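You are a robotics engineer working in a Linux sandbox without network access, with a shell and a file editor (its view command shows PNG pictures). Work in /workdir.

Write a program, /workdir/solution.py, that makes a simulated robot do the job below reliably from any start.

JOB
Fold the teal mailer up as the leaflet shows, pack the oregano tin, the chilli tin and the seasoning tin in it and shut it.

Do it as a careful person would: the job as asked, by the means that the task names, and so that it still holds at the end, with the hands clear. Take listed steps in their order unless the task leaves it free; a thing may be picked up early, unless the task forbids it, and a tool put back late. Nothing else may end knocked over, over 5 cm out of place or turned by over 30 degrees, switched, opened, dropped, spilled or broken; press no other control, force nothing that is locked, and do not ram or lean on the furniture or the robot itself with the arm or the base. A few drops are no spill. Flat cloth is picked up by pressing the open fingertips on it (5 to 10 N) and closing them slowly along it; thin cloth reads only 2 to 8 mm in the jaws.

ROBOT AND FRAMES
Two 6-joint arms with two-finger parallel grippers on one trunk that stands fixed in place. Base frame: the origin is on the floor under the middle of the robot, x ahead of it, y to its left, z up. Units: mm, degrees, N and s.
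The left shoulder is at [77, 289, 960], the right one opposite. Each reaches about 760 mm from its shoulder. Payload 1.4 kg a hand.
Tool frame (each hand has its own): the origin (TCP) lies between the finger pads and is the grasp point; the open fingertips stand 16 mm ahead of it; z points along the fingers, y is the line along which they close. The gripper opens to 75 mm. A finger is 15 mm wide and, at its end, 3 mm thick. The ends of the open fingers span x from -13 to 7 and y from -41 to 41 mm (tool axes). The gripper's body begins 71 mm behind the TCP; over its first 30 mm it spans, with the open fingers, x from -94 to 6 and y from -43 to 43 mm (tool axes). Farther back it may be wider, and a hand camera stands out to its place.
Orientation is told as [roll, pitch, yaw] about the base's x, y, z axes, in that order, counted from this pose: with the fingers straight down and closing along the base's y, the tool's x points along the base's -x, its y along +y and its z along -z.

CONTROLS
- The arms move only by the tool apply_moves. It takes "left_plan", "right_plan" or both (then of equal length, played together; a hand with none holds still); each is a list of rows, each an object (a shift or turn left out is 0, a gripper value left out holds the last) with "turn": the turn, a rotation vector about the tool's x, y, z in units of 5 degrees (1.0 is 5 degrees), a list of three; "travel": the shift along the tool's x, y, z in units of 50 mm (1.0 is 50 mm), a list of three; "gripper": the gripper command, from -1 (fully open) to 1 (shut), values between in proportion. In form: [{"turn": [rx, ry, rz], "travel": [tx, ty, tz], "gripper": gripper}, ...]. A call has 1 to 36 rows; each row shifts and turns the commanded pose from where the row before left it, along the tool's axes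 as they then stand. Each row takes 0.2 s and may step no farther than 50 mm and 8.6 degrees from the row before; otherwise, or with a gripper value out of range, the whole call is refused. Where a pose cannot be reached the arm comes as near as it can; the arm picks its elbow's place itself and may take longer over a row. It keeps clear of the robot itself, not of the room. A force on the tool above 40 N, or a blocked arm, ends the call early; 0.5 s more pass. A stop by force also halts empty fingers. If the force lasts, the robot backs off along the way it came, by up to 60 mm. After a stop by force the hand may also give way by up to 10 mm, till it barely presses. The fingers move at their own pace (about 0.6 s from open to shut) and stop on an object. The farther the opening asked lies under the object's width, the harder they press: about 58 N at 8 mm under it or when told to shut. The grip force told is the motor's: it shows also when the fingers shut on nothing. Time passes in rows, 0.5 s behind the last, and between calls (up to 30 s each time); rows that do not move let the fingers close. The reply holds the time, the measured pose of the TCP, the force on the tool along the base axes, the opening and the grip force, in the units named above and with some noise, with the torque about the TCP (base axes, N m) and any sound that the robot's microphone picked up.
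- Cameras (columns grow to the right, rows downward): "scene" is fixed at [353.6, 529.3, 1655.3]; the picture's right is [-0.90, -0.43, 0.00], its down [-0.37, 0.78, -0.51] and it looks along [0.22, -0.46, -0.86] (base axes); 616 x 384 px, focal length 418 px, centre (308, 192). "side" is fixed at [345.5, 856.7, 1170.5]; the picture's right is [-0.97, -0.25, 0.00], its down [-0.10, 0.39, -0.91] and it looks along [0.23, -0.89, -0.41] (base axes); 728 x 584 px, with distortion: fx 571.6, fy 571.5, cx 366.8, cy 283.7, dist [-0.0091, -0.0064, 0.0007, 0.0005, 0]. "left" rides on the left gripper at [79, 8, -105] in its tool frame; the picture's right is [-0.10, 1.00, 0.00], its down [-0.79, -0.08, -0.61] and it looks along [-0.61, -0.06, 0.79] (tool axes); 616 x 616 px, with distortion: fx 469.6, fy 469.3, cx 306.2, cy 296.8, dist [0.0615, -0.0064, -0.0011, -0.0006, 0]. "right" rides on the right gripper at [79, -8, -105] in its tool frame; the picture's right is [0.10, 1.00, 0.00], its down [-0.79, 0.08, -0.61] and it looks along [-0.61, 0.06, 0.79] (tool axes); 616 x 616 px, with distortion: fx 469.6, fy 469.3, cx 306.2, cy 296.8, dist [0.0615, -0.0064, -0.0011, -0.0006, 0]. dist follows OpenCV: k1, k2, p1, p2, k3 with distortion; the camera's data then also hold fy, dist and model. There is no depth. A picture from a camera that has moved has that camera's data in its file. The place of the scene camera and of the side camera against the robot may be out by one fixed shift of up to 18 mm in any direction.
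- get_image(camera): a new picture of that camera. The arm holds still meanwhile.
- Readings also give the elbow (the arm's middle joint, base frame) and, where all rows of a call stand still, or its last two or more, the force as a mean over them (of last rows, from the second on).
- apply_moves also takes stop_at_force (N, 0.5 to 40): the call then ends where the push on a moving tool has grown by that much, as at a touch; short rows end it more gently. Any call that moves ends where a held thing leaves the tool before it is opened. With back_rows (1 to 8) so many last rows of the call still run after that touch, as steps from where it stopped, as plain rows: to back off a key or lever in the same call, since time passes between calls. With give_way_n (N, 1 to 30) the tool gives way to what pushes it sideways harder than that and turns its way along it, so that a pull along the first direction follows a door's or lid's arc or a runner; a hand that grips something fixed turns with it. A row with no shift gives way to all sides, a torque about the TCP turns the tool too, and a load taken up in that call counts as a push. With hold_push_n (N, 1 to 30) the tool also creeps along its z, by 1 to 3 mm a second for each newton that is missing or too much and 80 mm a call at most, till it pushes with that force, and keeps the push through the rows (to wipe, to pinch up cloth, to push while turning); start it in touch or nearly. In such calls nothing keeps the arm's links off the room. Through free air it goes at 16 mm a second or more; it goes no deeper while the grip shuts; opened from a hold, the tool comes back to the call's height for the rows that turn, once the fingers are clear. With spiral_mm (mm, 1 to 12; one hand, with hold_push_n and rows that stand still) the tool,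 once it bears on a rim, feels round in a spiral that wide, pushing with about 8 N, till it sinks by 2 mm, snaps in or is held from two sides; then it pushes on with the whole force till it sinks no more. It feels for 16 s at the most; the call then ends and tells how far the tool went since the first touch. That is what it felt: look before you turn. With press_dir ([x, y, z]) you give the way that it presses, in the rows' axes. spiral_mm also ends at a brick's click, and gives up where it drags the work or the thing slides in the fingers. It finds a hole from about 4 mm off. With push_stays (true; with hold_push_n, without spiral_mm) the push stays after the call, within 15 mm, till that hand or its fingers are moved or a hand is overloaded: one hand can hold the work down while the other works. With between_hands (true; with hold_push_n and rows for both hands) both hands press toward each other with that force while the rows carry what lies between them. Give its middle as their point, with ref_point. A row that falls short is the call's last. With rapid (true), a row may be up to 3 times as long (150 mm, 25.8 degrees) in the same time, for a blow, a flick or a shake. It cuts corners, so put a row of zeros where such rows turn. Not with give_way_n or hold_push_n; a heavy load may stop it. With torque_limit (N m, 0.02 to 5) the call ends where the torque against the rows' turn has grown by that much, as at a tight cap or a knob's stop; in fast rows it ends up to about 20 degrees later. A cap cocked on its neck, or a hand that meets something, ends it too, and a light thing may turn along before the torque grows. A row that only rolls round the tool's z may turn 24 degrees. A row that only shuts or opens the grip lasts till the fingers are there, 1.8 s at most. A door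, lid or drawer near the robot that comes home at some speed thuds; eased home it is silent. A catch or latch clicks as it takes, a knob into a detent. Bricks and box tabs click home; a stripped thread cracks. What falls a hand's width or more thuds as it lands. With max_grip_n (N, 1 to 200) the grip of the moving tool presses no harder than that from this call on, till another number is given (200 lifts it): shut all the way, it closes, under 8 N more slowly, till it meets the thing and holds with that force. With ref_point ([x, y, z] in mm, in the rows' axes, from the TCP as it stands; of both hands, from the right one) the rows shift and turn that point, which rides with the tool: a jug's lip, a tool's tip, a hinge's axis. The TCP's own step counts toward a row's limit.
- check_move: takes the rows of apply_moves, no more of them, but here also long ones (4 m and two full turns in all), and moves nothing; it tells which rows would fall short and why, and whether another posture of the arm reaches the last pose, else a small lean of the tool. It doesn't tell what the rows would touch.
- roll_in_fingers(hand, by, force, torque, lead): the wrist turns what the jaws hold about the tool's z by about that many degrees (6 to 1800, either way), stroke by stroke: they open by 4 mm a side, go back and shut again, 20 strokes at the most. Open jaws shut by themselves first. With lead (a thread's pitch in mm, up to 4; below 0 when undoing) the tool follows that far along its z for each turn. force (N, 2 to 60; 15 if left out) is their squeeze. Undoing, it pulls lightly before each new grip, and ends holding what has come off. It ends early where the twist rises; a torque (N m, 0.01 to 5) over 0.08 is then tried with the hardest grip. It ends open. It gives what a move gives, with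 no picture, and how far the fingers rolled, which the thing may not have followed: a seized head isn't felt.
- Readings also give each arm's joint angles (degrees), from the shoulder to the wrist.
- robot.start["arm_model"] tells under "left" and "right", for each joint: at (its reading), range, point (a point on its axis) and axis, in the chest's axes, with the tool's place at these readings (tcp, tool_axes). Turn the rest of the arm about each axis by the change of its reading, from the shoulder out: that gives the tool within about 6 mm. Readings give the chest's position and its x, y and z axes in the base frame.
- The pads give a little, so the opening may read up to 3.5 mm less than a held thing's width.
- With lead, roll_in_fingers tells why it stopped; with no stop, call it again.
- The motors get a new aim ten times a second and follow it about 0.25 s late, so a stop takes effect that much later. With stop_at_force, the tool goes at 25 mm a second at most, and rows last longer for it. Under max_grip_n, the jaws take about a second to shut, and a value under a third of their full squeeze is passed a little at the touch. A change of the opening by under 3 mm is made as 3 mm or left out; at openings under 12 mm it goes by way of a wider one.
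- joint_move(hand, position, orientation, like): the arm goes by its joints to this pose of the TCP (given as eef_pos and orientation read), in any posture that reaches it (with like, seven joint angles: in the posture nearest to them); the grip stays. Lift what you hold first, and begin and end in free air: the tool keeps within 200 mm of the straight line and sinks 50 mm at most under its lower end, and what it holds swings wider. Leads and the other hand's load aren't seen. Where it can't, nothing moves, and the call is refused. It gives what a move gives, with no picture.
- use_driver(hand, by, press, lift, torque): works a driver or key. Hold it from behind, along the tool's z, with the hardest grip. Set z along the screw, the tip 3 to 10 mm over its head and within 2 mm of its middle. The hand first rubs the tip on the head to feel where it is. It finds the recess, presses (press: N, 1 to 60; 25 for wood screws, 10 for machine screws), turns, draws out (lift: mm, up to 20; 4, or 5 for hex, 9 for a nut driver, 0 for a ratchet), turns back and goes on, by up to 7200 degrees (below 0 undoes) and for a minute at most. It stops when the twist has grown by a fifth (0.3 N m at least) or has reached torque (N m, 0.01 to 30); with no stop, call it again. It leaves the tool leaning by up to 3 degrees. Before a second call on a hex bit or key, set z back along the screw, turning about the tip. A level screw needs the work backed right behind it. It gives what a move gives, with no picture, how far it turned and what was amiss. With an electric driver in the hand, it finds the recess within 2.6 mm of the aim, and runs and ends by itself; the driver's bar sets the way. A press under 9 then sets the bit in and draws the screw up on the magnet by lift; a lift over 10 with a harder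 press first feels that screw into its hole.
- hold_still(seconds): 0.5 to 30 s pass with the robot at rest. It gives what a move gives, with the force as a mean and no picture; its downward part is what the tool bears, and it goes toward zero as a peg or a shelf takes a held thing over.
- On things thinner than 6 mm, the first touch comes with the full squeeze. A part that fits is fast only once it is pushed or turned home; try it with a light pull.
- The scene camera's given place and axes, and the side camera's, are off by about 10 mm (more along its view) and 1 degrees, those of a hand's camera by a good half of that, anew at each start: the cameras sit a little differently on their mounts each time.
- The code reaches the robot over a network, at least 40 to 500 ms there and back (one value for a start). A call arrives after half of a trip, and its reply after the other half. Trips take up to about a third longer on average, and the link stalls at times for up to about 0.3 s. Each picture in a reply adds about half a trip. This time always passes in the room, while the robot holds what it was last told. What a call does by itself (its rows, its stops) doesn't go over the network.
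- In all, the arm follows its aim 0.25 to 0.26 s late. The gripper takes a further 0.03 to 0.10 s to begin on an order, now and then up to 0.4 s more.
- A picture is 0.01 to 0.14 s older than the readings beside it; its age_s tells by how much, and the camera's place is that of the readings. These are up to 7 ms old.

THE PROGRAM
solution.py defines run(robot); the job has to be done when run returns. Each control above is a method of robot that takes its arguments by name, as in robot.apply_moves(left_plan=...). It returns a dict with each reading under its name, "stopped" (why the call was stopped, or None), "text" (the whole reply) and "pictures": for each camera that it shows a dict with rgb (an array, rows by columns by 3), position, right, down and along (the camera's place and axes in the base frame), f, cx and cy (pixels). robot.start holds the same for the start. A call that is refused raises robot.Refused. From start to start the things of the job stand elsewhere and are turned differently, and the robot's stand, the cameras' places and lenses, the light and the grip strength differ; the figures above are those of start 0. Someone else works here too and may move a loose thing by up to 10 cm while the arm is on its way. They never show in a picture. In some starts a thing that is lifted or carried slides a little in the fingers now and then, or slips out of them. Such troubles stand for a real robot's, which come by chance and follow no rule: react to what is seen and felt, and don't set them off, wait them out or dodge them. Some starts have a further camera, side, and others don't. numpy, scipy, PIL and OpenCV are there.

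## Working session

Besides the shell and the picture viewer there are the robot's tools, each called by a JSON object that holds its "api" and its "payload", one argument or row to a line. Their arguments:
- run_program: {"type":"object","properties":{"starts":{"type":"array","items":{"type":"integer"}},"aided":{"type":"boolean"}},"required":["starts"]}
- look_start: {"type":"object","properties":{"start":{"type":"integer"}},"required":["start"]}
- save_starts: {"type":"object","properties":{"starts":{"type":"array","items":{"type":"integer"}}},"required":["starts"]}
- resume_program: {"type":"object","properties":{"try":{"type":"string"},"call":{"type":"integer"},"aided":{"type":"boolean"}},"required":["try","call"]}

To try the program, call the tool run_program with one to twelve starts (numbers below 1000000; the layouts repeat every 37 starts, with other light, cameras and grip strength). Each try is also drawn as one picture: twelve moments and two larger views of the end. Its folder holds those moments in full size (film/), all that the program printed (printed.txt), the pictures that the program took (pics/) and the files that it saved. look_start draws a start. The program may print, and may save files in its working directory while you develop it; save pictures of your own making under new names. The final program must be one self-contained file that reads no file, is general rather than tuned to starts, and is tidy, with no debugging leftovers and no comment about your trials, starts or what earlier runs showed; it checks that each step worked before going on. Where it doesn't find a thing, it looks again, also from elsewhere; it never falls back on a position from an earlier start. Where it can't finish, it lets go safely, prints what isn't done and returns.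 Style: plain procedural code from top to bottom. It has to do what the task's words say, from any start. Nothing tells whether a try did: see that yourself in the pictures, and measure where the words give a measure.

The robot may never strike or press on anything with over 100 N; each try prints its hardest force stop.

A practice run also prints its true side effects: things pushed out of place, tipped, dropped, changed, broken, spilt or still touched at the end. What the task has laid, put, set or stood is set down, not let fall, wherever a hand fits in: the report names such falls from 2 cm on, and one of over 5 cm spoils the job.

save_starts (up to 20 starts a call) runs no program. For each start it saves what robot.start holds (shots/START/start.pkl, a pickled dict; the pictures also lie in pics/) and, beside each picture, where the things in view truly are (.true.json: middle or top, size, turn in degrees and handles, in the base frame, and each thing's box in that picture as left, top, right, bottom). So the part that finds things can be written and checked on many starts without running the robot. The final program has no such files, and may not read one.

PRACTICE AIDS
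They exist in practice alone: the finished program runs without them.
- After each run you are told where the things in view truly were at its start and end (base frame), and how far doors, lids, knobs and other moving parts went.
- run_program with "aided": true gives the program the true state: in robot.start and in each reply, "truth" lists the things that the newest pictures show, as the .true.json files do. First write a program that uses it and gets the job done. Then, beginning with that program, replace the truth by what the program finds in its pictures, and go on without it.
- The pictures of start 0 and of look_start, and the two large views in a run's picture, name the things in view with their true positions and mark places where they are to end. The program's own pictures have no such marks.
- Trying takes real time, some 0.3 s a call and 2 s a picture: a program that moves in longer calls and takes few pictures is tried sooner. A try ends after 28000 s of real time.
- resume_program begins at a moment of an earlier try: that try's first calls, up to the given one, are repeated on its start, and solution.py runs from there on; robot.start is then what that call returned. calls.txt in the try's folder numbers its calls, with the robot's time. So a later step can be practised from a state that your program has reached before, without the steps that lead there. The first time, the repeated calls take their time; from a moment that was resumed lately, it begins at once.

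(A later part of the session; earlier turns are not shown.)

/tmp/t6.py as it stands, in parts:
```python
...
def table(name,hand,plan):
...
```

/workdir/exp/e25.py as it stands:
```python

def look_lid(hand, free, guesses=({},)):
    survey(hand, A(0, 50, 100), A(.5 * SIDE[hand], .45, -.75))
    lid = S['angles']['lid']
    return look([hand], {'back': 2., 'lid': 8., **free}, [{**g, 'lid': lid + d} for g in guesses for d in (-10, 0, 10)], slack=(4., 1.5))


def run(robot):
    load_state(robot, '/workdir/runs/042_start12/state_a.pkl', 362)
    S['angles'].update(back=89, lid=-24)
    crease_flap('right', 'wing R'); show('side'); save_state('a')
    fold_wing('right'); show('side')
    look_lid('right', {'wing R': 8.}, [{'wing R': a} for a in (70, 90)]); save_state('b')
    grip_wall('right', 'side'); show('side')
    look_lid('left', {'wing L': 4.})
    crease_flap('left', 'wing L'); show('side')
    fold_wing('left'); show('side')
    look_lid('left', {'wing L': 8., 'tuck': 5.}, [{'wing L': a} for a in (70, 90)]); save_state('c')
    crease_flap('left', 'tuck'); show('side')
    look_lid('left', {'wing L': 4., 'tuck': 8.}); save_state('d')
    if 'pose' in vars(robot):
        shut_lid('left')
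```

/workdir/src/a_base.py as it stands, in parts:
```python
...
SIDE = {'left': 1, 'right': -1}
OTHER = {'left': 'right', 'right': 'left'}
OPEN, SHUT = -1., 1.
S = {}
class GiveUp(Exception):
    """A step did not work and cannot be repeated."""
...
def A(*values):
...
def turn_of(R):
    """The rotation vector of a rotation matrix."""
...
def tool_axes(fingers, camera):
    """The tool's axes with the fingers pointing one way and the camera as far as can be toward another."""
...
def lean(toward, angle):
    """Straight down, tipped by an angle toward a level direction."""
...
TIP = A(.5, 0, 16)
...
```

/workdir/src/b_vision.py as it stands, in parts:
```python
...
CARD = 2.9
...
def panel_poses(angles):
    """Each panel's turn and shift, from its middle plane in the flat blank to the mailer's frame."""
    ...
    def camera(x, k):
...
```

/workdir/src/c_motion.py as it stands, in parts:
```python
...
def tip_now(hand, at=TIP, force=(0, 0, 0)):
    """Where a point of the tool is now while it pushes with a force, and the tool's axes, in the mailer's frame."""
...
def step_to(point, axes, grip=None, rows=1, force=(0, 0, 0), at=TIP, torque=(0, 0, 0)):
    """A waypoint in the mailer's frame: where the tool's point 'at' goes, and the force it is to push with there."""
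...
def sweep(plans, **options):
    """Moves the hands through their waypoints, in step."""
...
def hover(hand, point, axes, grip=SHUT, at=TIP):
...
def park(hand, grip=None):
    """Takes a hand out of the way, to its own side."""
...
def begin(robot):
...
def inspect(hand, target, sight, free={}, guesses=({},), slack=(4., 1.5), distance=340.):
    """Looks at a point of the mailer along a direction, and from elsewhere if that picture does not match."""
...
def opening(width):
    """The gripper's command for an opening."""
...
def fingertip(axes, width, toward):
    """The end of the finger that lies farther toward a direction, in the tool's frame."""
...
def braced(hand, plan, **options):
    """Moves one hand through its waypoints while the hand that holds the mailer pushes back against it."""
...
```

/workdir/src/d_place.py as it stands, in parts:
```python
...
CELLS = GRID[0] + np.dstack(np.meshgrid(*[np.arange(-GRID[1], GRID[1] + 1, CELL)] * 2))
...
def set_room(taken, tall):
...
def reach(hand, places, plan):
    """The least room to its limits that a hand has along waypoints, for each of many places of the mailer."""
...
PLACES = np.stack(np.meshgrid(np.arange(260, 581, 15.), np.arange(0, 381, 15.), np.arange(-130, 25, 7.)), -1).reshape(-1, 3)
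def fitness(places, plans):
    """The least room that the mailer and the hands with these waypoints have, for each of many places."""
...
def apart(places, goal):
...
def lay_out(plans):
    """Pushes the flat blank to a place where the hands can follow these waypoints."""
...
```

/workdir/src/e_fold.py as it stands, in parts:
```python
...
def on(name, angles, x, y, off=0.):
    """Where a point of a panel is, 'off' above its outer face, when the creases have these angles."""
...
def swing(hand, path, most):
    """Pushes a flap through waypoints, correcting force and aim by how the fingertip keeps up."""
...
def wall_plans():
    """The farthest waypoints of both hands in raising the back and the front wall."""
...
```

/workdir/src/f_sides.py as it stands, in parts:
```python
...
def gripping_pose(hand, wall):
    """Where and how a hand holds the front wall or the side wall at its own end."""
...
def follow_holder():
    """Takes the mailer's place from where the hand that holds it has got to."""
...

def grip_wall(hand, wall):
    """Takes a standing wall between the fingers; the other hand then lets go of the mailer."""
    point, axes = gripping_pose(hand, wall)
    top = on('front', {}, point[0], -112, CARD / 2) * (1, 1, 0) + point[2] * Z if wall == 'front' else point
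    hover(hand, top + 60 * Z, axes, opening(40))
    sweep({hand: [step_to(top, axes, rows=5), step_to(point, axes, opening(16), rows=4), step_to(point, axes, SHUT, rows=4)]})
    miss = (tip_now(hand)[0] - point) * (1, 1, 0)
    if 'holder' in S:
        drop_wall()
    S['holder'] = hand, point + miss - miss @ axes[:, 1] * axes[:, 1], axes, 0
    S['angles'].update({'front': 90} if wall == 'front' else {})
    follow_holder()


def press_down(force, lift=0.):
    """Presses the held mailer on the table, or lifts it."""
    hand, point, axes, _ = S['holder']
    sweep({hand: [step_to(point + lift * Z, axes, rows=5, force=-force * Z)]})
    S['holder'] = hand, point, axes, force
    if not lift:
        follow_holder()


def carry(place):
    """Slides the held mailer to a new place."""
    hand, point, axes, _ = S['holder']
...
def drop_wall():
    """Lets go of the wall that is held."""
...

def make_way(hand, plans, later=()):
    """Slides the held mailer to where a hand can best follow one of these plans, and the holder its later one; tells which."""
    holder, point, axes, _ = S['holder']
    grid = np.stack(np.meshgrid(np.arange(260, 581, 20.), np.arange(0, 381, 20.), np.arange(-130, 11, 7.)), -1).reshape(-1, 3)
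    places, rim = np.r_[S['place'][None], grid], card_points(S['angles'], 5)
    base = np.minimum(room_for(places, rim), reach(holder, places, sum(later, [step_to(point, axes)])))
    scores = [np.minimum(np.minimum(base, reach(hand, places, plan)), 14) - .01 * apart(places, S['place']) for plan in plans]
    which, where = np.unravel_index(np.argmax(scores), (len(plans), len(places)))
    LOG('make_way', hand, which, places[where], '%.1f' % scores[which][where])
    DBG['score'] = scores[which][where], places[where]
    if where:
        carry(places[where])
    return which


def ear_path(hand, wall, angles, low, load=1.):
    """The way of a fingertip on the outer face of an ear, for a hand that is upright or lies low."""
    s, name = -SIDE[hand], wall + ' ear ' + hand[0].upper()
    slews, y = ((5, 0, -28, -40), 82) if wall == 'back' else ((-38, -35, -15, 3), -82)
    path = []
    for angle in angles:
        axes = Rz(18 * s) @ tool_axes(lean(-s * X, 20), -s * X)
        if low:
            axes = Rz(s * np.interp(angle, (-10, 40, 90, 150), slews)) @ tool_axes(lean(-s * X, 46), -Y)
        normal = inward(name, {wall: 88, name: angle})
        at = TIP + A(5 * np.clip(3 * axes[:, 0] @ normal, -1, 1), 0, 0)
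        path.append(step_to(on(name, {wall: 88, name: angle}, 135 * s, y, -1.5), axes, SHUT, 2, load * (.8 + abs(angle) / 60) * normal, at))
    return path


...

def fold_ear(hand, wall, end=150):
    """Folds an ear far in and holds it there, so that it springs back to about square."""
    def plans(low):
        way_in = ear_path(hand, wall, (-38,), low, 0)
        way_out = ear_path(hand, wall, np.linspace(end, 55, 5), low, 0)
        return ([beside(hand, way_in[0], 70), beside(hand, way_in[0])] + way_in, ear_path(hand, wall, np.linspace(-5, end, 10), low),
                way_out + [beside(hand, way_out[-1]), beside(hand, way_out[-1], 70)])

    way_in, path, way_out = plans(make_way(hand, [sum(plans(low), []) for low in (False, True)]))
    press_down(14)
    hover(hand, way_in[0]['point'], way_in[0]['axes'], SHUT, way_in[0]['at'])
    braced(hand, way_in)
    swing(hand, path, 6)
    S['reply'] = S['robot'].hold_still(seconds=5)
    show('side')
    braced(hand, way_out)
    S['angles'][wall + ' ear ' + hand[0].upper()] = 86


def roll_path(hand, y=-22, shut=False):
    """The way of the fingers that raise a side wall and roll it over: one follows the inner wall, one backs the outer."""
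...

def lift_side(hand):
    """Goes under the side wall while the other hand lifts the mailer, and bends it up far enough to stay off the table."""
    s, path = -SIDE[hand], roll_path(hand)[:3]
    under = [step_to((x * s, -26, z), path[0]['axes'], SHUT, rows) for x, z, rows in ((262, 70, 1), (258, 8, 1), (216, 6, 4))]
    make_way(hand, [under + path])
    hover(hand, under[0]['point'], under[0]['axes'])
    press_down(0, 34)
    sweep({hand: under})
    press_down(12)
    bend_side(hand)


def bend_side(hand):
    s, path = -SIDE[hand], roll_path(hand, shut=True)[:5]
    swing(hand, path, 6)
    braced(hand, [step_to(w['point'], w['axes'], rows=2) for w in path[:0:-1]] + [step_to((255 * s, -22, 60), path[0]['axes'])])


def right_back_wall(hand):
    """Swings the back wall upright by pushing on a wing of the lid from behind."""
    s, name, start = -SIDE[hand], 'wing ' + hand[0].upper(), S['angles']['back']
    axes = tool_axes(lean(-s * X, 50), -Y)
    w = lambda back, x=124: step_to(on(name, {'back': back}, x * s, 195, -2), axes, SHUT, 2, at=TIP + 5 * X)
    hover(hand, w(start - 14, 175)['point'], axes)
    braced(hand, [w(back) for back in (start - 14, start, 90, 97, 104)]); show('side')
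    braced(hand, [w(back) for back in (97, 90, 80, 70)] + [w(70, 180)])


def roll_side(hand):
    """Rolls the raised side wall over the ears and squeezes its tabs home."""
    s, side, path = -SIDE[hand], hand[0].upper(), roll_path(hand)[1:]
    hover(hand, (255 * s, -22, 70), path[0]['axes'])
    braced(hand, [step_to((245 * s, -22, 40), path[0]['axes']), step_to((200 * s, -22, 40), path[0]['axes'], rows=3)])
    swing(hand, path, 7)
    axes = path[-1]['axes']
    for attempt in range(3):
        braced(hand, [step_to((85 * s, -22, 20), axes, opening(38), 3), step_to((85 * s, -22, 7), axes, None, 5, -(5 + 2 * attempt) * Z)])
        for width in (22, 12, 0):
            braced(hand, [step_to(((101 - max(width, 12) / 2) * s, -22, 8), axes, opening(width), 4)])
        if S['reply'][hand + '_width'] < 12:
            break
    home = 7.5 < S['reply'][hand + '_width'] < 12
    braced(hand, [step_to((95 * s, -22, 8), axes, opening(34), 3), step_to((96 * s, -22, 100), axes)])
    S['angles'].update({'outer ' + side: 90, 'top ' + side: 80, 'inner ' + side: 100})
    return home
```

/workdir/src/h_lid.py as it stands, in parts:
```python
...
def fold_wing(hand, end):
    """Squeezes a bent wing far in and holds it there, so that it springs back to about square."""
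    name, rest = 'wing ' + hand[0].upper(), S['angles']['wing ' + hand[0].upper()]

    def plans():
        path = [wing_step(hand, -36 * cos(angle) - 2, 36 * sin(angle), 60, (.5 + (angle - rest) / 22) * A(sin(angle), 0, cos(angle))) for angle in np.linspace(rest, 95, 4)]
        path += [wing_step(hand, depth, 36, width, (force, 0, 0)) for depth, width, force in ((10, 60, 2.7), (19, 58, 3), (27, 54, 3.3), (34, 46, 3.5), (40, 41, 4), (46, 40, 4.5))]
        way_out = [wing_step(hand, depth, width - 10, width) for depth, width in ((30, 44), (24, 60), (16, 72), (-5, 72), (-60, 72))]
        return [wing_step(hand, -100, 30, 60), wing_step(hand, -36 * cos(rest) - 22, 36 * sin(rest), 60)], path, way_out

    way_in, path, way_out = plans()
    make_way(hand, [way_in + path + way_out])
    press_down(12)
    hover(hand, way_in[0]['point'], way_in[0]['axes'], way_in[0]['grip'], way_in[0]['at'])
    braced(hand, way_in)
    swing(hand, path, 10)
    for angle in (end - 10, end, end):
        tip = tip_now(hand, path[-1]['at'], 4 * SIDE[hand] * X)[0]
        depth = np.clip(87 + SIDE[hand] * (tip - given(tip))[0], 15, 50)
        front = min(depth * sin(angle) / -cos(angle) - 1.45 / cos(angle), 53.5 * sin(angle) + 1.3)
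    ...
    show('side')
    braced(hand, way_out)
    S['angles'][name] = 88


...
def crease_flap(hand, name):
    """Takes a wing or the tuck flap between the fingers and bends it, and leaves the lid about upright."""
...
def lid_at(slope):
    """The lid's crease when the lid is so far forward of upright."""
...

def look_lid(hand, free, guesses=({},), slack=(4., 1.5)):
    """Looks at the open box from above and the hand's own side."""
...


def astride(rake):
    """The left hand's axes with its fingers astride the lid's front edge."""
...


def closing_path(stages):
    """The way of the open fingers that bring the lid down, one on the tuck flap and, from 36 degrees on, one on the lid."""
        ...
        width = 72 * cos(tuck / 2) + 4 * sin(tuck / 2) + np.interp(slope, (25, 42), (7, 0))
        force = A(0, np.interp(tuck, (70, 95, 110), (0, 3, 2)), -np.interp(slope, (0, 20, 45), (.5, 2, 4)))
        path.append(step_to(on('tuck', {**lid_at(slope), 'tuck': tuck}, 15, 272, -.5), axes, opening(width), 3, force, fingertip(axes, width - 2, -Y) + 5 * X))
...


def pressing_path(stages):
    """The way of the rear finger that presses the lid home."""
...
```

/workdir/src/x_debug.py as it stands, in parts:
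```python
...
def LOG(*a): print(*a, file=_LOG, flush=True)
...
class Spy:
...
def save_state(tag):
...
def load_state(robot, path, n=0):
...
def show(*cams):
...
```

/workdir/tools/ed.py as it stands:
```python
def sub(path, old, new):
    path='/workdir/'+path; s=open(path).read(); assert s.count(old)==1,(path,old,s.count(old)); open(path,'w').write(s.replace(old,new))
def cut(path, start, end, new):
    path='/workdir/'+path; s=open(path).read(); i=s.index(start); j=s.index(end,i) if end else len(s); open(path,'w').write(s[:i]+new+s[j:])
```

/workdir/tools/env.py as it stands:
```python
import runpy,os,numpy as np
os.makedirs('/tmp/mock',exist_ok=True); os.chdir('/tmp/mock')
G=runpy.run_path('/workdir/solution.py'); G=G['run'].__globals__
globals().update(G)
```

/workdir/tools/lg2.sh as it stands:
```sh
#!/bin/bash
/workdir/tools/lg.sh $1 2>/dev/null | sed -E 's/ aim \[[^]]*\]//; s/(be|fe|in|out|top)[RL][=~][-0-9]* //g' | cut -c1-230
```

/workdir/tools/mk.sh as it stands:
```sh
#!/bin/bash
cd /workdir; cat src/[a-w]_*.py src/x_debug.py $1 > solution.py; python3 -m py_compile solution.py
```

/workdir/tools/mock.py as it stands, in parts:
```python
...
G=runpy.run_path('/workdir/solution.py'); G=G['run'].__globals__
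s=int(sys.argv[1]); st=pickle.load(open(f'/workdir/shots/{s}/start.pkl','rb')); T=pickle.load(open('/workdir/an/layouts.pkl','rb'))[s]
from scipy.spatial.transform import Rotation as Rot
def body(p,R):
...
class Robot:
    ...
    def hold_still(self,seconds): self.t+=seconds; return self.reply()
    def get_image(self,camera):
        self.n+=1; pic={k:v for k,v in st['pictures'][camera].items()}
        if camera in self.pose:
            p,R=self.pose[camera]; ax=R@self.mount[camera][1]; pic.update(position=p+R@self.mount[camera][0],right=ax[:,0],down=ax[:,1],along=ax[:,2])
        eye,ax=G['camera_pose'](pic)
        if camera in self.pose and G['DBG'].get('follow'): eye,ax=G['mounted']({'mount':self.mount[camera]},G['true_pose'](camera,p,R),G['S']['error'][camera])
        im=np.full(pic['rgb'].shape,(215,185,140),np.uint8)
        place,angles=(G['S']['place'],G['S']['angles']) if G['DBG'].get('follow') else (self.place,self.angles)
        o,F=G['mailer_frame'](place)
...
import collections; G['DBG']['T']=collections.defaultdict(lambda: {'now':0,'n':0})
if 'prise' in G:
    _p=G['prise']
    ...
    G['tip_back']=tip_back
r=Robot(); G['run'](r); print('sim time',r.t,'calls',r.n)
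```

```bash
cd /workdir && sed -E 's/(be|fe|in|out|top)[RL][=~][-0-9]* //g; s/ F\[[^]]*\]//g' runs/048_start12/log.txt | grep -v '   aim' | cut -c1-210 | sed -n '/STATE d/,$p'
```

```text
STATE d call 445
#446 t872 L[-374.9  108.2  182.6] w40 | M[407  97 741] y-61 t0 back=91 front=90 lid=-9 tuck=58 wL~90 wR=88 
make_way left 0 [380. 140. -88.] 9.9
#447 t874 R[ 92.3 -24.5  38.8] w9 | M[407  97 742] y-61 t0 back=91 front=90 lid=-9 tuck=58 wL~90 wR=88 
#448 t877 R[ 31.  -63.5  41.3] w9 | M[390 132 743] y-89 t1 back=91 front=90 lid=-9 tuck=58 wL~90 wR=87 
#449 t879 R[ 94.9 -24.5  38.1] w9 | M[391 133 742] y-89 t0 back=91 front=90 lid=-9 tuck=58 wL~90 wR=87 
#450 t881 R[ 90.8 -20.7  38.9] w9 | M[391 133 742] y-89 t0 back=91 front=90 lid=-9 tuck=58 wL~90 wR=87 
#451 t884 R[193.5 -28.  112.2] w34 | M[391 133 741] y-89 t0 back=91 front=90 lid=-9 tuck=58 wL~90 wR=87 
#452 t887 L[-113.4  -46.1  233.4] w0 | M[391 133 741] y-89 t0 back~91 front=90 lid=-9 tuck=58 wL=90 wR=87 
#453 look 154/209 moved [-0.   0.3 -0.5] sd [1.5 1.3 0.3] back=90(1.1) lid=-8(1.9) tuck=52(3.5) wing L=88(0.6) wing R=87(1.4) | M[391 133 741] y-89 t0 back~91 front=90 lid=-9 tuck=58 wL=90 wR=87
#454 t891 L[ 17.2  89.6 233.2] w73 | M[391 133 741] y-89 t0 back=91 front=90 lid=-9 tuck=58 wL=90 wR=87 
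STATE l call 454
#455 t892 L[ 16.4  89.5 205.8] w73 | M[391 133 741] y-89 t0 back=91 front=90 lid=-8 tuck=59 wL=90 wR=87 
#456 t894 L[ 17.7  72.8 202.5] w73 | M[386 133 741] y-89 t0 back=91 front=90 lid=-5 tuck=60 wL=90 wR=87 
#457 t895 L[ 18.7  48.7 191.6] w73 | M[380 132 741] y-90 t0 back=91 front~90 lid=2 tuck=67 wL=90 wR=87 
#458 t897 L[ 18.9  25.9 178.5] w73 | M[378 131 742] y-91 t0 back=91 front=90 lid=10 tuck=71 wL=90 wR=87 
#459 t898 L[ 19.    4.8 163.8] w70 | M[378 131 741] y-91 t0 back=91 front=90 lid=20 tuck=73 wL=90 wR=87 
#460 t900 L[ 18.7 -14.7 143.2] w65 | M[378 131 741] y-91 t0 back=91 front=90 lid=30 tuck=78 wL=90 wR=87 
#461 pic ('side',) M[378 131 741] y-91 t0 back=91 front=90 lid=30 tuck=78 wL=90 wR=87
#462 t904 R[144.3 -65.1 189.8] w0 | M[378 131 741] y-91 t0 back=91 front=90 lid=30 tuck=78 wL=90 wR=87 
#463 look 134/158 moved [  0.5 -12.   -0.8] sd [1.6 1.7 0.3] back=91(0.6) lid=30(0.9) tuck=79(1.4) wing R=88(1.1) | M[378 131 741] y-91 t0 back=91 front=90 lid=30 tuck=78 wL=90 wR=87
#464 t907 R[132.3  85.6 129.6] w0 | M[378 131 741] y-91 t0 back=91 front=90 lid=30 tuck=78 wL=90 wR=87 
#465 t910 R[22.5 64.9 31.9] w0 | M[378 130 741] y-91 t0 back=91 front=90 lid=30 tuck=78 wL=90 wR=87 
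#466 pic ('side',) M[378 130 741] y-91 t0 back=91 front=90 lid=30 tuck=78 wL=90 wR=87
STATE m call 466
#467 t912 L[ 18.3 -19.  125.8] w57 R[22.1 65.  35.8] w0 | M[378 130 741] y-91 t0 back=91 front=90 lid=42 tuck=84 wL=90 wR=88 
#468 t914 L[ 17.2 -21.5 117.7] w54 R[21.6 64.4 35.1] w0 | M[379 130 741] y-91 t0 back=91 front=90 lid=48 tuck=90 wL=90 wR=88 
#469 t915 L[ 17.2 -24.7 110.6] w49 R[21.6 64.6 35.2] w0 | M[379 130 741] y-91 t0 back=91 front=90 lid=52 tuck=98 wL=90 wR=88 
#470 pic ('side',) M[379 130 741] y-91 t0 back=91 front=90 lid=52 tuck=98 wL=90 wR=88
#471 t917 L[ 16.  -28.6 102.2] w46 R[21.7 65.1 35.3] w0 | M[379 131 741] y-91 t0 back=91 front=90 lid=57 tuck=101 wL=90 wR=88 
#472 t919 L[ 15.4 -29.7  96.2] w41 R[21.7 65.2 35.4] w0 | M[379 131 741] y-91 t0 back=91 front=90 lid=61 tuck=107 wL=90 wR=88 
#473 pic ('side',) M[379 131 741] y-91 t0 back=91 front=90 lid=61 tuck=107 wL=90 wR=88
#474 t922 L[ 16.5 -33.3  88.5] w41 R[21.7 65.2 35.4] w0 | M[379 131 741] y-91 t0 back=91 front=90 lid=66 tuck=107 wL=90 wR=88 
#475 t923 L[ 16.  -35.8  82.6] w41 R[21.7 65.2 35.4] w0 | M[379 131 741] y-91 t0 back=91 front=90 lid=70 tuck=105 wL=90 wR=89 
#476 t925 L[ 15.4 -35.3  78.4] w44 R[21.8 65.4 35.4] w0 | M[380 131 741] y-91 t0 back=91 front=90 lid=73 tuck=105 wL=90 wR=89 
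#477 pic ('side',) M[380 131 741] y-91 t0 back=91 front=90 lid=73 tuck=105 wL=90 wR=89
STATE n call 477
#478 t929 L[  9.4 -59.1  75.4] w66 R[21.8 67.8 37. ] w0 | M[345 137 741] y-92 t0 back=91 front=88 lid=73 tuck=101 wL=90 wR=89 
#479 pic ('side',) M[345 137 741] y-92 t0 back=91 front=88 lid=73 tuck=101 wL=90 wR=89
#480 t932 L[  9.2 -65.1  58. ] w70 | M[344 138 741] y-92 t0 back=91 front=89 lid=92 tuck=88 wL=90 wR=89 
#482 pic ('side',) M[344 138 741] y-92 t0 back=91 front=89 lid=92 tuck=88 wL=90 wR=89
#483 t948 L[ 16.9 -56.4 127.6] w70 | M[346 137 741] y-92 t0 back=91 front=89 lid=92 tuck=88 wL=90 wR=89 
#484 t950 R[131.6  89.9 122.8] w0 | M[346 137 741] y-92 t0 back=91 front=89 lid=92 tuck=88 wL=90 wR=89 
#486 pic ('side', 'left') M[346 137 741] y-92 t0 back=91 front=89 lid=92 tuck=88 wL=90 wR=89
STATE z call 486
```

```bash
cd /workdir && python3 - <<'E'
exec(open('/workdir/tools/ed.py').read())
cut('src/f_sides.py','def grip_wall(','def press_down(','''def grip_wall(hand, wall):
    """Takes a standing wall between the fingers; the other hand then lets go of the mailer."""
    point, axes = gripping_pose(hand, wall)
    for _ in range(4):
        top = on('front', {}, point[0], -112, CARD / 2) * (1, 1, 0) + point[2] * Z if wall == 'front' else point
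        place = S['place']
        hover(hand, top + 60 * Z, axes, opening(40))
        if 'holder' not in S and look(hand, slack=(2., .7)) and apart(S['place'], place) > 14:
            continue
        sweep({hand: [step_to(top, axes, rows=5), step_to(point, axes, opening(16), rows=4), step_to(point, axes, SHUT, rows=4)]})
        if S['reply'][hand + '_width'] < 6 if wall == 'front' else 6 < S['reply'][hand + '_width'] < 13:
            break
        sweep({hand: [step_to(point, axes, opening(40), rows=4), step_to(point + 60 * Z, axes)]})
        look_side(hand, {'front': 3.})
    else:
        raise GiveUp('the %s wall cannot be gripped' % wall)
    miss = (tip_now(hand)[0] - point) * (1, 1, 0)
    if 'holder' in S:
        drop_wall()
    S['holder'] = hand, point + miss - miss @ axes[:, 1] * axes[:, 1], axes, 0
    S['angles'].update({'front': 90} if wall == 'front' else {})
    follow_holder()


''')
cut('src/f_sides.py','def make_way(','def ear_path(','''def make_way(hand, plans):
    """Slides the held mailer to where a hand can best follow one of these plans; tells which."""
    holder, point, axes, _ = S['holder']
    places = np.r_[S['place'][None], PLACES]
    base = fitness(places, {holder: [step_to(point, axes), step_to(point + 45 * Z, axes)]})
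    scores = [np.minimum(np.minimum(base, reach(hand, places, plan)), 14) - .012 * apart(places, S['place']) + (np.arange(len(places)) == 0)
              for plan in plans]
    which, where = np.unravel_index(np.argmax(scores), (len(plans), len(places)))
    LOG('make_way', hand, which, places[where], '%.1f' % scores[which][where])
    if where:
        park(OTHER[holder])
        carry(places[where])
    return which


def look_side(hand, free, guesses=({},)):
    """Looks down on the hand's own end of the mailer."""
    inspect(hand, A(-70 * SIDE[hand], 10, 40), A(.3 * SIDE[hand], .25, -.9), {'back': 3., 'lid': 4., **free}, guesses, (3., 1.2))


''')
sub('src/f_sides.py',"def fold_ear(hand, wall, end=150):","def fold_ear(hand, wall, end):")
cut('src/f_sides.py','def lift_side(','def roll_side(','''def lift_side(hand):
    """Goes under the side wall while the other hand lifts the mailer, and bends it up far enough to stay off the table."""
    s, path = -SIDE[hand], roll_path(hand, shut=True)[:5]
    under = [step_to((x * s, -26, z), path[0]['axes'], SHUT, rows) for x, z, rows in ((262, 70, 1), (258, 8, 1), (216, 6, 4))]
    make_way(hand, [under + roll_path(hand) + nudging_path(hand, (70, 104))])
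    hover(hand, under[0]['point'], under[0]['axes'])
    press_down(0, 34)
    sweep({hand: under})
    press_down(12)
    swing(hand, path, 6)
    braced(hand, [step_to(w['point'], w['axes'], rows=2) for w in path[:0:-1]] + [step_to((255 * s, -22, 60), path[0]['axes'])])


def nudging_path(hand, angles, x=124):
    """The way of a fingertip behind a wing of the lid, while the back wall has these angles."""
    s = -SIDE[hand]
    return [step_to(on('wing ' + hand[0].upper(), {'back': back}, x * s, 195, -2), tool_axes(lean(-s * X, 50), -Y), SHUT, 2, at=TIP + 5 * X) for back in angles]


def right_back_wall(hand, end):
    """Swings the back wall upright by pushing on a wing of the lid from behind."""
    start = S['angles']['back']
    w = nudging_path(hand, [start - 14], 175)[0]
    hover(hand, w['point'], w['axes'])
    braced(hand, nudging_path(hand, (start - 14, start, 90, (90 + end) / 2, end, end, (90 + end) / 2, 90, 80, 70)) + nudging_path(hand, [70], 180))


''')
sub('src/f_sides.py',"""    home = 7.5 < S['reply'][hand + '_width'] < 12
""","")
cut('src/f_sides.py',"    S['angles'].update({'outer ' + side: 90, 'top ' + side: 80",None,'''

def build_side(hand):
    """Folds the ears in at the hand's own end of the mailer, and rolls the side wall over them."""
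    side = hand[0].upper()
    outer, top, inner = (name + side for name in ('outer ', 'top ', 'inner '))
    chain, rolled = dict.fromkeys((outer, top, inner), 6.), lambda *angles: dict(zip((outer, top, inner), angles))
    for wall in ('front', 'back'):
        ear = wall + ' ear ' + side
        for attempt in range(3):
            fold_ear(hand, wall, 150 + 4 * attempt)
            look_side(hand, {ear: 8.}, [{ear: angle} for angle in (0, 45, 70, 88)])
            if S['angles'][ear] > 72:
                break
        else:
            raise GiveUp('the %s %s ear does not stay in' % (hand, wall))
    save_state('ears' + side)
    for attempt in range(8):
        if S['angles'].get(outer, 0) < 14:
            lift_side(hand)
            look_side(hand, chain, [rolled(0, 0, 0), rolled(20, 4, 4), rolled(35, 8, 8)])
        elif S['angles']['back'] < 82 and hand == 'right' and attempt < 4:
            right_back_wall(hand, 100 + 4 * attempt)
            look_side(hand, {}, [{'back': angle} for angle in (75, 85, 92)])
        else:
            save_state('roll' + side)
            roll_side(hand)
            look_side(hand, chain, [rolled(90, 80, 100), rolled(55, 25, 25), rolled(55, 45, 50), rolled(75, 60, 70), rolled(30, 8, 8)])
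            if S['angles'][outer] > 84 and S['angles'][top] + S['angles'][inner] > 165:
                return S['angles'].update({**rolled(90, 80, 100), 'front ear ' + side: 90, 'back ear ' + side: 90})
    raise GiveUp('the %s side wall does not lock' % hand)
''')
cut('src/h_lid.py','def look_lid(','def astride(','''def look_lid(hand, free, guesses=({},)):
    """Looks at the box and its lid from above and the hand's own side."""
    guesses = [{**guess, 'lid': S['angles']['lid'] + more} for guess in guesses for more in (-10, 10, 0)]
    inspect(hand, A(0, 30, 90), A(.5 * SIDE[hand], .45, -.75), {'back': 2., 'lid': 8., **free}, guesses)


def square_wing(hand):
    """Bends the wing at the hand's own end until it stands square to the lid."""
    name, end = 'wing ' + hand[0].upper(), 150
    look_lid(hand, {name: 4.})
    for _ in range(6):
        if S['angles'][name] < 35:
            crease_flap(hand, name)
        else:
            fold_wing(hand, end)
            end += 3
        look_lid(hand, {name: 8.}, [{name: angle} for angle in (0, 50, 70, 90)])
        if S['angles'][name] > 84:
            return
    raise GiveUp('the %s wing does not stay in' % hand)


def bend_tuck():
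    for _ in range(3):
        crease_flap('left', 'tuck')
        look_lid('left', {'tuck': 8., 'wing L': 3.}, [{'tuck': angle} for angle in (0, 30, 55)])
        if S['angles']['tuck'] > 42:
            return
    raise GiveUp('the tuck flap does not bend')


''')
sub('src/h_lid.py',"    S['angles'][name] = 88\n","")
sub('src/f_sides.py',"    S['angles'][wall + ' ear ' + hand[0].upper()] = 86\n","    S['angles'][wall + ' ear ' + hand[0].upper()] = 86\n")
sub('src/h_lid.py',"    show('side')\n    braced(hand, way_out)\n\n\ndef flap_path","    show('side')\n    braced(hand, way_out)\n    S['angles'][name] = 88\n\n\ndef flap_path")
sub('src/h_lid.py',"force = A(0, np.interp(tuck, (70, 95, 110), (0, 3, 2)), -np.interp(slope, (0, 20, 45), (.5, 2, 4)))","force = A(0, np.interp(tuck, (70, 95, 110), (0, 2, 1.5)), -np.interp(slope, (0, 20, 45), (.5, 2, 2.5)))")
cut('src/h_lid.py','def pressing_path(',None,'''def pressing_path(slope, rake, width, spot):
    """The way of the rear finger, at a spot of the lid, while the front finger swings clear and the lid is pressed home."""
    stages = [(slope, angle, width, 3) for angle in np.linspace(rake, 8, 5)[1:]] + [(slope, 8, wide, 3) for wide in np.linspace(width, 68, 4)[1:]]
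    stages += [(angle, 8, 68, force) for angle, force in zip(np.linspace(slope, 92, 6)[1:], (4, 6, 8, 10, 13))]
    return [step_to(on('lid', lid_at(angle), *spot), astride(rake), opening(width), 2, -force * Z, fingertip(astride(rake), width - 2, Y) + 5 * X)
            for angle, rake, width, force in stages]


def lid_slope():
    return S['angles']['back'] + S['angles']['lid'] - 90


def watch_lid(slope, tuck):
    """Reads the lid's slope and the tuck flap's angle, which are expected near these, with the right hand's camera."""
    free = {'lid': 5., 'tuck': 6.}
    guesses = [{}] + [{**lid_at(slope + more), 'tuck': tuck + bent} for more in (-6, 6, 0) for bent in (-10, 0)]
    if not look('right', free, guesses, (6., 2.)):
        inspect('right', A(0, -10, 80), A(-.6, .45, -.65), free, guesses, (6., 2.))
    return lid_slope(), S['angles']['tuck']


def tuck_in():
    """Brings the lid down between open fingers until the tuck flap has entered the box; gives the last waypoint, or None."""
    slope, tuck = lid_slope(), S['angles']['tuck']
    stages = [(angle, tuck + np.interp(angle - slope, (5, 15, 25, 36), (1, 4, 8, 15))) for angle in np.linspace(slope, max(slope, 36), 6)]
    path = closing_path(stages)
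    hover('left', path[0]['point'] + 25 * Z, path[0]['axes'], path[0]['grip'], path[0]['at'])
    swing('left', path, 6)
    S['angles'].update(**lid_at(stages[-1][0]), tuck=stages[-1][1])
    inspect('right', A(0, -10, 80), A(-.6, .45, -.65), {'lid': 8., 'tuck': 8.}, [lid_at(angle) for angle in (20, 28, stages[-1][0])], (8., 3.))
    save_state('m')
    aim = A(lid_slope(), S['angles']['tuck'])
    for goal in [A(50, 115)] * 3 + [A(67, 115)] * 2:
        lack = goal - (lid_slope(), S['angles']['tuck'])
        if lid_slope() < 25 or goal[0] > 60 and lack[1] > 9:
            break
        if lack[0] > 2.5 or lack[1] > 3:
            path = closing_path(np.linspace(aim, aim + lack.clip(0), int(lack.max() / 8) + 2)[1:])
            aim = aim + lack.clip(0)
            sweep({'left': path})
            watch_lid(*np.maximum(goal, goal - lack)); show('side')
    _, y, z = on('tuck', {}, 0, 292)
    LOG('tuck tip %.1f %.1f' % (y, z))
    return path[-1], y > -58 and z < 60


def shut_lid():
    """Brings the lid down with its wings and tuck flap inside the walls, and presses it home."""
    start = closing_path([(lid_slope(), S['angles']['tuck'])])[0]
    make_way('left', [[{**start, 'point': start['point'] + 25 * Z}] + closing_path([(20, 65), (36, 75), (50, 115), (67, 115)]) + pressing_path(67, 35, 40, (15, 200))])
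    drop_wall()
    park('right')
    look_lid('left', {'tuck': 5., 'wing L': 3., 'wing R': 3.})
    for attempt in range(5):
        if lid_slope() < 66:
            w, entered = tuck_in()
            width = 37.5 * (1 - w['grip'])
            turned, shift = panel_poses(S['angles'])['lid']
            spot = (tip_now('left', fingertip(w['axes'], width - 2, Y) + 5 * X, w['force'])[0] - shift) @ turned
            path = pressing_path(lid_slope(), turn_of(w['axes'] @ astride(0).T)[0], width, (*spot[:2], -.5)) if entered else [{**w, 'grip': OPEN}]
            save_state('n')
        else:
            path = pressing_path(lid_slope(), 8, 68, (15, 200, -.5))[6:]
            hover('left', path[0]['point'] + 25 * Z, path[0]['axes'], path[0]['grip'], path[0]['at'])
        sweep({'left': path[:7]}); show('side')
        if len(path) > 7:
            sweep({'left': path[7:]})
        S['reply'] = S['robot'].hold_still(seconds=12); show('side')
        sweep({'left': [{**path[-1], 'force': np.zeros(3), 'point': path[-1]['point'] + height * Z, 'rows': 5} for height in (6, 80)]})
        park('left')
        inspect('right', A(0, -10, 70), A(-.6, .45, -.65), {'lid': 8., 'tuck': 8.},
                [{**lid_at(slope), 'tuck': tuck} for slope, tuck in ((15, 60), (30, 62), (45, 65), (72, 100), (82, 94), (90, 90))], (8., 3.))
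        park('right')
        if lid_slope() > 87:
            return
    raise GiveUp('the lid does not shut')
''')
E
cat > exp/all.py <<'E'


def front_grip():
    grip_wall('left', 'front')


def stage_list():
    return [('bearings', get_bearings), ('layout', lambda: lay_out(wall_plans())), ('back', raise_back_wall), ('front', raise_front_wall),
            ('gripF', lambda: grip_wall('left', 'front')), ('sideR', lambda: build_side('right')), ('gripR', lambda: grip_wall('right', 'side')),
            ('sideL', lambda: build_side('left')), ('pack', pack), ('gripL', lambda: (park('right'), look_lid('left', {}), grip_wall('left', 'side'))),
            ('wingR', lambda: square_wing('right')), ('gripR2', lambda: grip_wall('right', 'side')), ('wingL', lambda: square_wing('left')),
            ('tuck', bend_tuck), ('shut', shut_lid)]


def go_on(robot, folder, done, call, last=None):
    load_state(robot, '/workdir/runs/%s/state_%s.pkl' % (folder, done), call)
    todo = stage_list(); names = [n for n, _ in todo]
    stages(robot, todo[names.index(done) + 1:names.index(last) + 1 if last else None])
E
cat > exp/e31.py <<'E'


def run(robot):
    load_state(robot, '/workdir/runs/049_start12/state_a.pkl', 425)
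    stages(robot, stage_list()[9:])
E
cat > exp/full.py <<'E'


def run(robot):
    begin(Spy(robot))
    stages(robot, stage_list())
E
sed -i 's#src/x_debug.py \$1#src/x_debug.py exp/all.py $1#' tools/mk.sh
python3 - <<'E'
exec(open('/workdir/tools/ed.py').read())
cut('tools/mock.py',"if 'prise' in G:","r=Robot()","""import inspect as _i
_look=G['look']; S=G['S']; cnt=collections.Counter()
def look(hand,free={},guesses=({},),slack=(4.,1.5)):
    G['DBG']['follow']=1; st=[f.function for f in _i.stack()[1:5]]; A=S['angles']
    for n in free: A.setdefault(n,0.)
    if 'prise' in st: cnt['p']+=1; A.update({'lid':5*cnt['p']-5.})
    elif 'tip_back' in st: A['floor']=10
    elif 'watch_lid' in st: A.update(guesses[-1])
    elif 'shut_lid' in st and 'tuck_in' not in st and 'look_lid' not in st: A.update(guesses[-1])
    elif 'build_side' in st:
        k=[n for n in guesses[-1] if n.startswith('outer')]
        if k: A.update(guesses[0] if len(guesses)==5 else guesses[-1])
        if 'back' in guesses[-1]: A['back']=86
    G['snap'](hand); return True
G['look']=look
_push=G['push']
""")
sub('tools/mock.py',"        if camera in self.pose and G['DBG'].get('follow'):","        if camera in self.pose:")
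sub('tools/mock.py',"G['true_pose'](camera,p,R),G['S']['error'][camera])","G['true_pose'](camera,p,R),G['S']['error'][camera]) if G['DBG'].get('follow') else (eye,ax)")
sub('tools/mock.py',"        place,angles=(G","""        uv=np.dstack(np.meshgrid(np.arange(0,im.shape[1],4),np.arange(0,im.shape[0],4))); d=G['rays'](pic,uv.reshape(-1,2))@ax.T; P=eye+d*((740-eye[2])/np.minimum(d[:,2:],-1e-3))
        a,b,c=(np.array(T[n]['centre'][:2]) for n in G['TINS']); u=(c-a)/np.linalg.norm(c-a); Q=P[:,:2]-b
        o,F=G['mailer_frame'](self.place); far=max(600,(G['card_points']({})@F.T+o)[:,0].max()+15)
        grey=(P[:,0]<EDGE)|((P[:,0]>far)&(P[:,1]>-20))|((abs(Q@u)<125)&(abs(Q@[u[1],-u[0]])<60))
        im[cv2.resize(np.uint8(grey.reshape(uv.shape[:2])),im.shape[1::-1],interpolation=0)>0]=200
        place,angles=(G""")
sub('tools/mock.py',"from scipy.spatial.transform","EDGE=float(sys.argv[2]) if len(sys.argv)>2 else min(340,T['teal mailer']['centre'][0]-125)\nfrom scipy.spatial.transform")
E
tools/mk.sh exp/full.py; time python3 tools/mock.py 12 | tail -40; cut -c1-170 /tmp/mock/log.txt | grep -v '^#[0-9]* t[0-9]\|   aim\| pic \|STATE' | head -120
```

```text
call 179 left margin (-14.2, 0, [22.0, -8.0, 167.0, 4.0, 70.0, -40.0], [204.0, 207.0, 777.0])
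call 180 left margin (-12.5, 0, [22.0, -8.0, 166.0, 3.0, 70.0, -39.0], [212.0, 205.0, 779.0])
call 181 left margin (-12.9, 1, [22.0, -8.0, 166.0, 2.0, 71.0, -39.0], [216.0, 208.0, 779.0])
call 182 left margin (-13.4, 1, [22.0, -8.0, 166.0, 3.0, 72.0, -39.0], [213.0, 211.0, 778.0])
call 184 left margin (-18.0, 1, [22.0, -8.0, 167.0, 6.0, 71.0, -39.0], [194.0, 215.0, 773.0])
call 188 left margin (-15.0, 0, [22.0, -9.0, 166.0, 6.0, 70.0, -39.0], [202.0, 210.0, 778.0])
call 189 left margin (-0.9, 0, [20.0, -10.0, 163.0, 5.0, 67.0, -44.0], [238.0, 196.0, 797.0])
call 191 left margin (1.7, 4, [11.0, 2.0, 157.0, 16.0, 63.0, -67.0], [230.0, 229.0, 776.0])
call 193 left margin (-12.9, 1, [7.0, -6.0, 163.0, 18.0, 63.0, -70.0], [201.0, 242.0, 779.0])
call 194 left margin (-12.0, 0, [7.0, -6.0, 163.0, 18.0, 63.0, -70.0], [204.0, 242.0, 779.0])
call 195 left margin (-10.0, 0, [7.0, -6.0, 163.0, 17.0, 63.0, -69.0], [209.0, 242.0, 780.0])
call 196 left margin (-7.7, 0, [7.0, -6.0, 163.0, 16.0, 63.0, -69.0], [215.0, 241.0, 781.0])
call 197 left margin (-7.5, 1, [7.0, -6.0, 163.0, 16.0, 62.0, -70.0], [215.0, 239.0, 782.0])
call 198 left margin (-7.3, 0, [8.0, -6.0, 163.0, 16.0, 62.0, -70.0], [216.0, 237.0, 782.0])
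call 199 left margin (-9.7, 1, [8.0, -6.0, 163.0, 17.0, 61.0, -70.0], [209.0, 235.0, 781.0])
call 200 left margin (-11.9, 1, [8.0, -6.0, 163.0, 18.0, 61.0, -71.0], [203.0, 235.0, 780.0])
call 201 left margin (-13.8, 1, [8.0, -6.0, 163.0, 18.0, 61.0, -71.0], [198.0, 237.0, 779.0])
call 202 left margin (-14.8, 1, [8.0, -6.0, 163.0, 19.0, 62.0, -70.0], [196.0, 239.0, 779.0])
call 203 left margin (-15.0, 1, [8.0, -6.0, 163.0, 19.0, 62.0, -70.0], [195.0, 240.0, 778.0])
call 205 left margin (-13.9, 0, [8.0, -6.0, 163.0, 18.0, 63.0, -70.0], [198.0, 241.0, 778.0])
call 209 left margin (-10.7, 0, [7.0, -7.0, 163.0, 18.0, 62.0, -70.0], [207.0, 239.0, 782.0])
sideR ok #249 6s
call 246 right margin (-13.7, 9, [67.0, 32.0, 95.0, 35.0, 122.0, 59.0], [287.0, 82.0, 853.0])
call 247 right margin (-13.7, 0, [67.0, 33.0, 96.0, 33.0, 122.0, 59.0], [287.0, 82.0, 841.0])
call 248 right margin (-13.7, 4, [67.0, 36.0, 99.0, 28.0, 122.0, 59.0], [287.0, 82.0, 813.0])
call 249 right margin (-13.7, 0, [67.0, 32.0, 95.0, 35.0, 122.0, 59.0], [287.0, 82.0, 853.0])
call 251 right margin (-13.7, 9, [67.0, 32.0, 95.0, 35.0, 122.0, 59.0], [287.0, 82.0, 853.0])
call 252 right margin (-13.7, 0, [67.0, 33.0, 96.0, 33.0, 122.0, 59.0], [287.0, 82.0, 841.0])
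call 253 right margin (-13.7, 4, [67.0, 36.0, 99.0, 28.0, 122.0, 59.0], [287.0, 82.0, 813.0])
call 254 right margin (-13.7, 0, [67.0, 32.0, 95.0, 35.0, 122.0, 59.0], [287.0, 82.0, 853.0])
call 256 right margin (-13.7, 9, [67.0, 32.0, 95.0, 35.0, 122.0, 59.0], [287.0, 82.0, 853.0])
call 257 right margin (-13.7, 0, [67.0, 33.0, 96.0, 33.0, 122.0, 59.0], [287.0, 82.0, 841.0])
call 258 right margin (-13.7, 4, [67.0, 36.0, 99.0, 28.0, 122.0, 59.0], [287.0, 82.0, 813.0])
call 259 right margin (-13.7, 0, [67.0, 32.0, 95.0, 35.0, 122.0, 59.0], [287.0, 82.0, 853.0])
call 261 right margin (-13.7, 9, [67.0, 32.0, 95.0, 35.0, 122.0, 59.0], [287.0, 82.0, 853.0])
call 262 right margin (-13.7, 0, [67.0, 33.0, 96.0, 33.0, 122.0, 59.0], [287.0, 82.0, 841.0])
call 263 right margin (-13.7, 4, [67.0, 36.0, 99.0, 28.0, 122.0, 59.0], [287.0, 82.0, 813.0])
call 264 right margin (-13.7, 0, [67.0, 32.0, 95.0, 35.0, 122.0, 59.0], [287.0, 82.0, 853.0])
FAILED gripR GiveUp('the side wall cannot be gripped') | 
sim time 517.0999999999984 calls 266
===== bearings
blank [377.4  61.  -66.2] 227 255 
   fly left size 45 lack 0 ends [33.5 31.8]
cal left 12 [0.2 0.2 0.2 0.2 0.2 0.2 0.1 0.2 0.3 0.1 0.2 0.2] [125, 170, 192, 110, 145, 128, 148, 127, 132, 133, 123, 252]
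[ 0.   -0.09  0.08 -0.08  0.02  0.    0.   -0.   -0.    0.    0.    0.    0.    0.02 -0.    0.14  0.44  0.09 -0.89  3.86  0.09 -0.04 -0.04 -0.16 -0.24 -0.1   0.03 -0.02  
   fly left size 45 lack 0 ends [33.1  5.5]
   fly right size 45 lack 0 ends [34.1 39.4]
cal right 12 [0.2 0.2 0.2 0.2 0.2 0.1 0.2 0.1 0.3 0.3 0.1 0.1] [200, 177, 289, 135, 166, 124, 199, 137, 125, 242, 292, 130]
[-0.   -0.01 -0.09 -0.02 -0.03 -0.01 -0.   -0.    0.    0.    0.    0.    0.    0.02  0.01  0.16  0.46  0.1  -3.01  3.93 -0.13  0.07 -0.11 -0.19 -0.35  0.12  0.23  0.03  
   fly right size 45 lack 0 ends [ 7.9 33.3]
oregano tin [ 316. -319.] 0.90 None
chilli tin [ 390. -296.] 0.84 None
seasoning tin [ 465. -273.] 0.83 None
===== layout
goal [365. 120. -11.] best 4.3 edge 250.0
at [379.3  57.1 -66.2] -106.2
push left [-206.4   54.5] [-0.  1.] 1 [348.1  38.1 -49. ] 6
at [348.1  38.1 -49. ] -46.4
push right [191.1 -55.2] [ 0. -1.] -1 [378.5 113.4 -24.7] 9
at [378.5 113.4 -24.7] -21.7
push left [ 82.  259.2] [1. 0.] 1 [362.3 118.7 -11.3] 5
at [362.3 118.7 -11.3] 4.0
===== back
   fly right size 45 lack 0 ends [ 5.5 -0.9]
prise tuck 0 gap 0.0 
prise tuck 1 gap 14.8 
prise tuck 2 gap 29.5 
prise tuck 3 gap 44.0 
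   fly left size 45 lack 0 ends [22.5 31.1]
   fly left size 110 lack 0 ends [31.1 49.1]
   fly left size 110 lack 7 ends [66.  34.2]
===== front
   fly left size 0 lack 0 ends [34.2  2.8]
   fly right size 45 lack 0 ends [14.2  5.5]
===== gripF
   fly left size 0 lack 0 ends [ 34.7 -40.5]
===== sideR
make_way right 0 [365. 120. -67.] 12.5
make_way right 0 [335. 150. -81.] 13.4
make_way right 0 [335. 165. -88.] 13.4
   fly right size 45 lack 0 ends [83.5  5.5]
   fly right size 45 lack 0 ends [ 5.5 56.4]
===== gripR
   fly right size 0 lack 0 ends [ 46.7 -33.7]
   fly right size 0 lack 0 ends [ 46.7 -33.7]
   fly right size 0 lack 0 ends [ 46.7 -33.7]
   fly right size 0 lack 0 ends [ 46.7 -33.7]
FAILED gripR GiveUp('the side wall cannot be gripped')
real	0m31.549s
user	0m30.558s
sys	0m0.738s
```

```bash
cd /workdir && cat > an/f1.py <<'E'
exec(open('/workdir/tools/env.py').read())
S.update(angles={},edge=0); set_room(CELLS[...,0]<0,CELLS[...,0]<0)
def table(plans,xs=range(330,471,20),ys=range(90,271,30),yaws=np.arange(-130,25,5.)):
    for y in ys:
        row=[]
        for x in xs:
            P=np.array([(x,y,w) for w in yaws],float); M=[(h,k,reach(h,P,[w])) for h,pl in plans.items() for k,w in enumerate(pl)]
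            A_=np.array([m[2] for m in M]); f=A_.min(0); b=f.argmax(); h,k,_=M[A_[:,b].argmin()]
            row.append('%4.0f@%-4.0f%s%-2d'%(f[b],yaws[b],h[0],k))
        print(y,*row)
if __name__=='__main__':
    print(list(range(330,471,20)))
    pl=wall_plans(); table(pl)
    g=gripping_pose('left','front'); print('grip front'); table({'left':[step_to(*g),step_to(g[0]+60*Z,g[1])]},yaws=np.arange(-15,-4,5.))
E
python3 an/f1.py
```

```text
(no output)
```

```bash
cd /workdir && sed -i "s/if __name__=='__main__':/if 1:/" an/f1.py && python3 an/f1.py
```

```text
[330, 350, 370, 390, 410, 430, 450, 470]
90   -8@-10 r1     2@-10 r1     2@-5  l7     1@0   l7    -1@5   l7    -2@10  l7    -5@15  l7    -8@20  r1 
120   -8@-10 r1     2@-10 r1     4@-5  l7     2@0   l7     1@5   l7    -1@10  l7    -3@15  l7    -6@15  l7 
150   -8@-10 r1     2@-10 r1     4@-5  l7     3@0   l7     2@5   l7     0@10  l7    -2@15  l7    -5@10  l7 
180   -8@-10 r1    -1@-10 l3     2@-5  l3     4@0   l7     3@5   l7     1@10  l7    -1@10  l7    -5@5   l7 
210   -8@-10 r1    -2@-5  l10   -3@-5  l3     0@0   l3     3@5   l7     1@5   l7    -3@5   r0   -11@5   r0 
240   -9@-5  l10   -7@-5  l3    -4@0   l10   -5@5   l10   -2@5   l3    -6@5   r0   -13@5   r0   -20@0   l3 
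270  -12@-5  l4    -9@0   l10  -10@5   l10   -6@5   l3   -11@5   l3   -22@5   l3   -21@0   l3   -28@0   l3 
grip front
90  -29@-5  l1   -19@-5  l1    -9@-5  l0     1@-5  l0    11@-5  l0    21@-5  l0    31@-5  l0    41@-5  l0 
120  -29@-5  l1   -19@-5  l1    -9@-5  l0     1@-5  l0    11@-5  l0    21@-5  l0    31@-5  l0    41@-5  l0 
150  -29@-5  l1   -19@-5  l1    -9@-5  l0     1@-5  l0    11@-5  l0    21@-5  l0    31@-5  l0    41@-5  l0 
180  -29@-5  l1   -19@-5  l1    -9@-5  l0     1@-5  l0    11@-5  l0    21@-5  l0    31@-5  l0    41@-5  l0 
210  -29@-5  l1   -19@-5  l1    -9@-5  l0     1@-5  l0    11@-5  l0    21@-5  l0    31@-5  l0    41@-5  l0 
240  -29@-5  l1   -19@-5  l1    -9@-5  l0     1@-5  l0    11@-5  l0    21@-5  l0    31@-5  l0    40@-5  l0 
270  -29@-5  l1   -19@-5  l1    -9@-5  l0     1@-5  l0    11@-5  l0    21@-5  l0    31@-5  l0    37@-5  l0 
```

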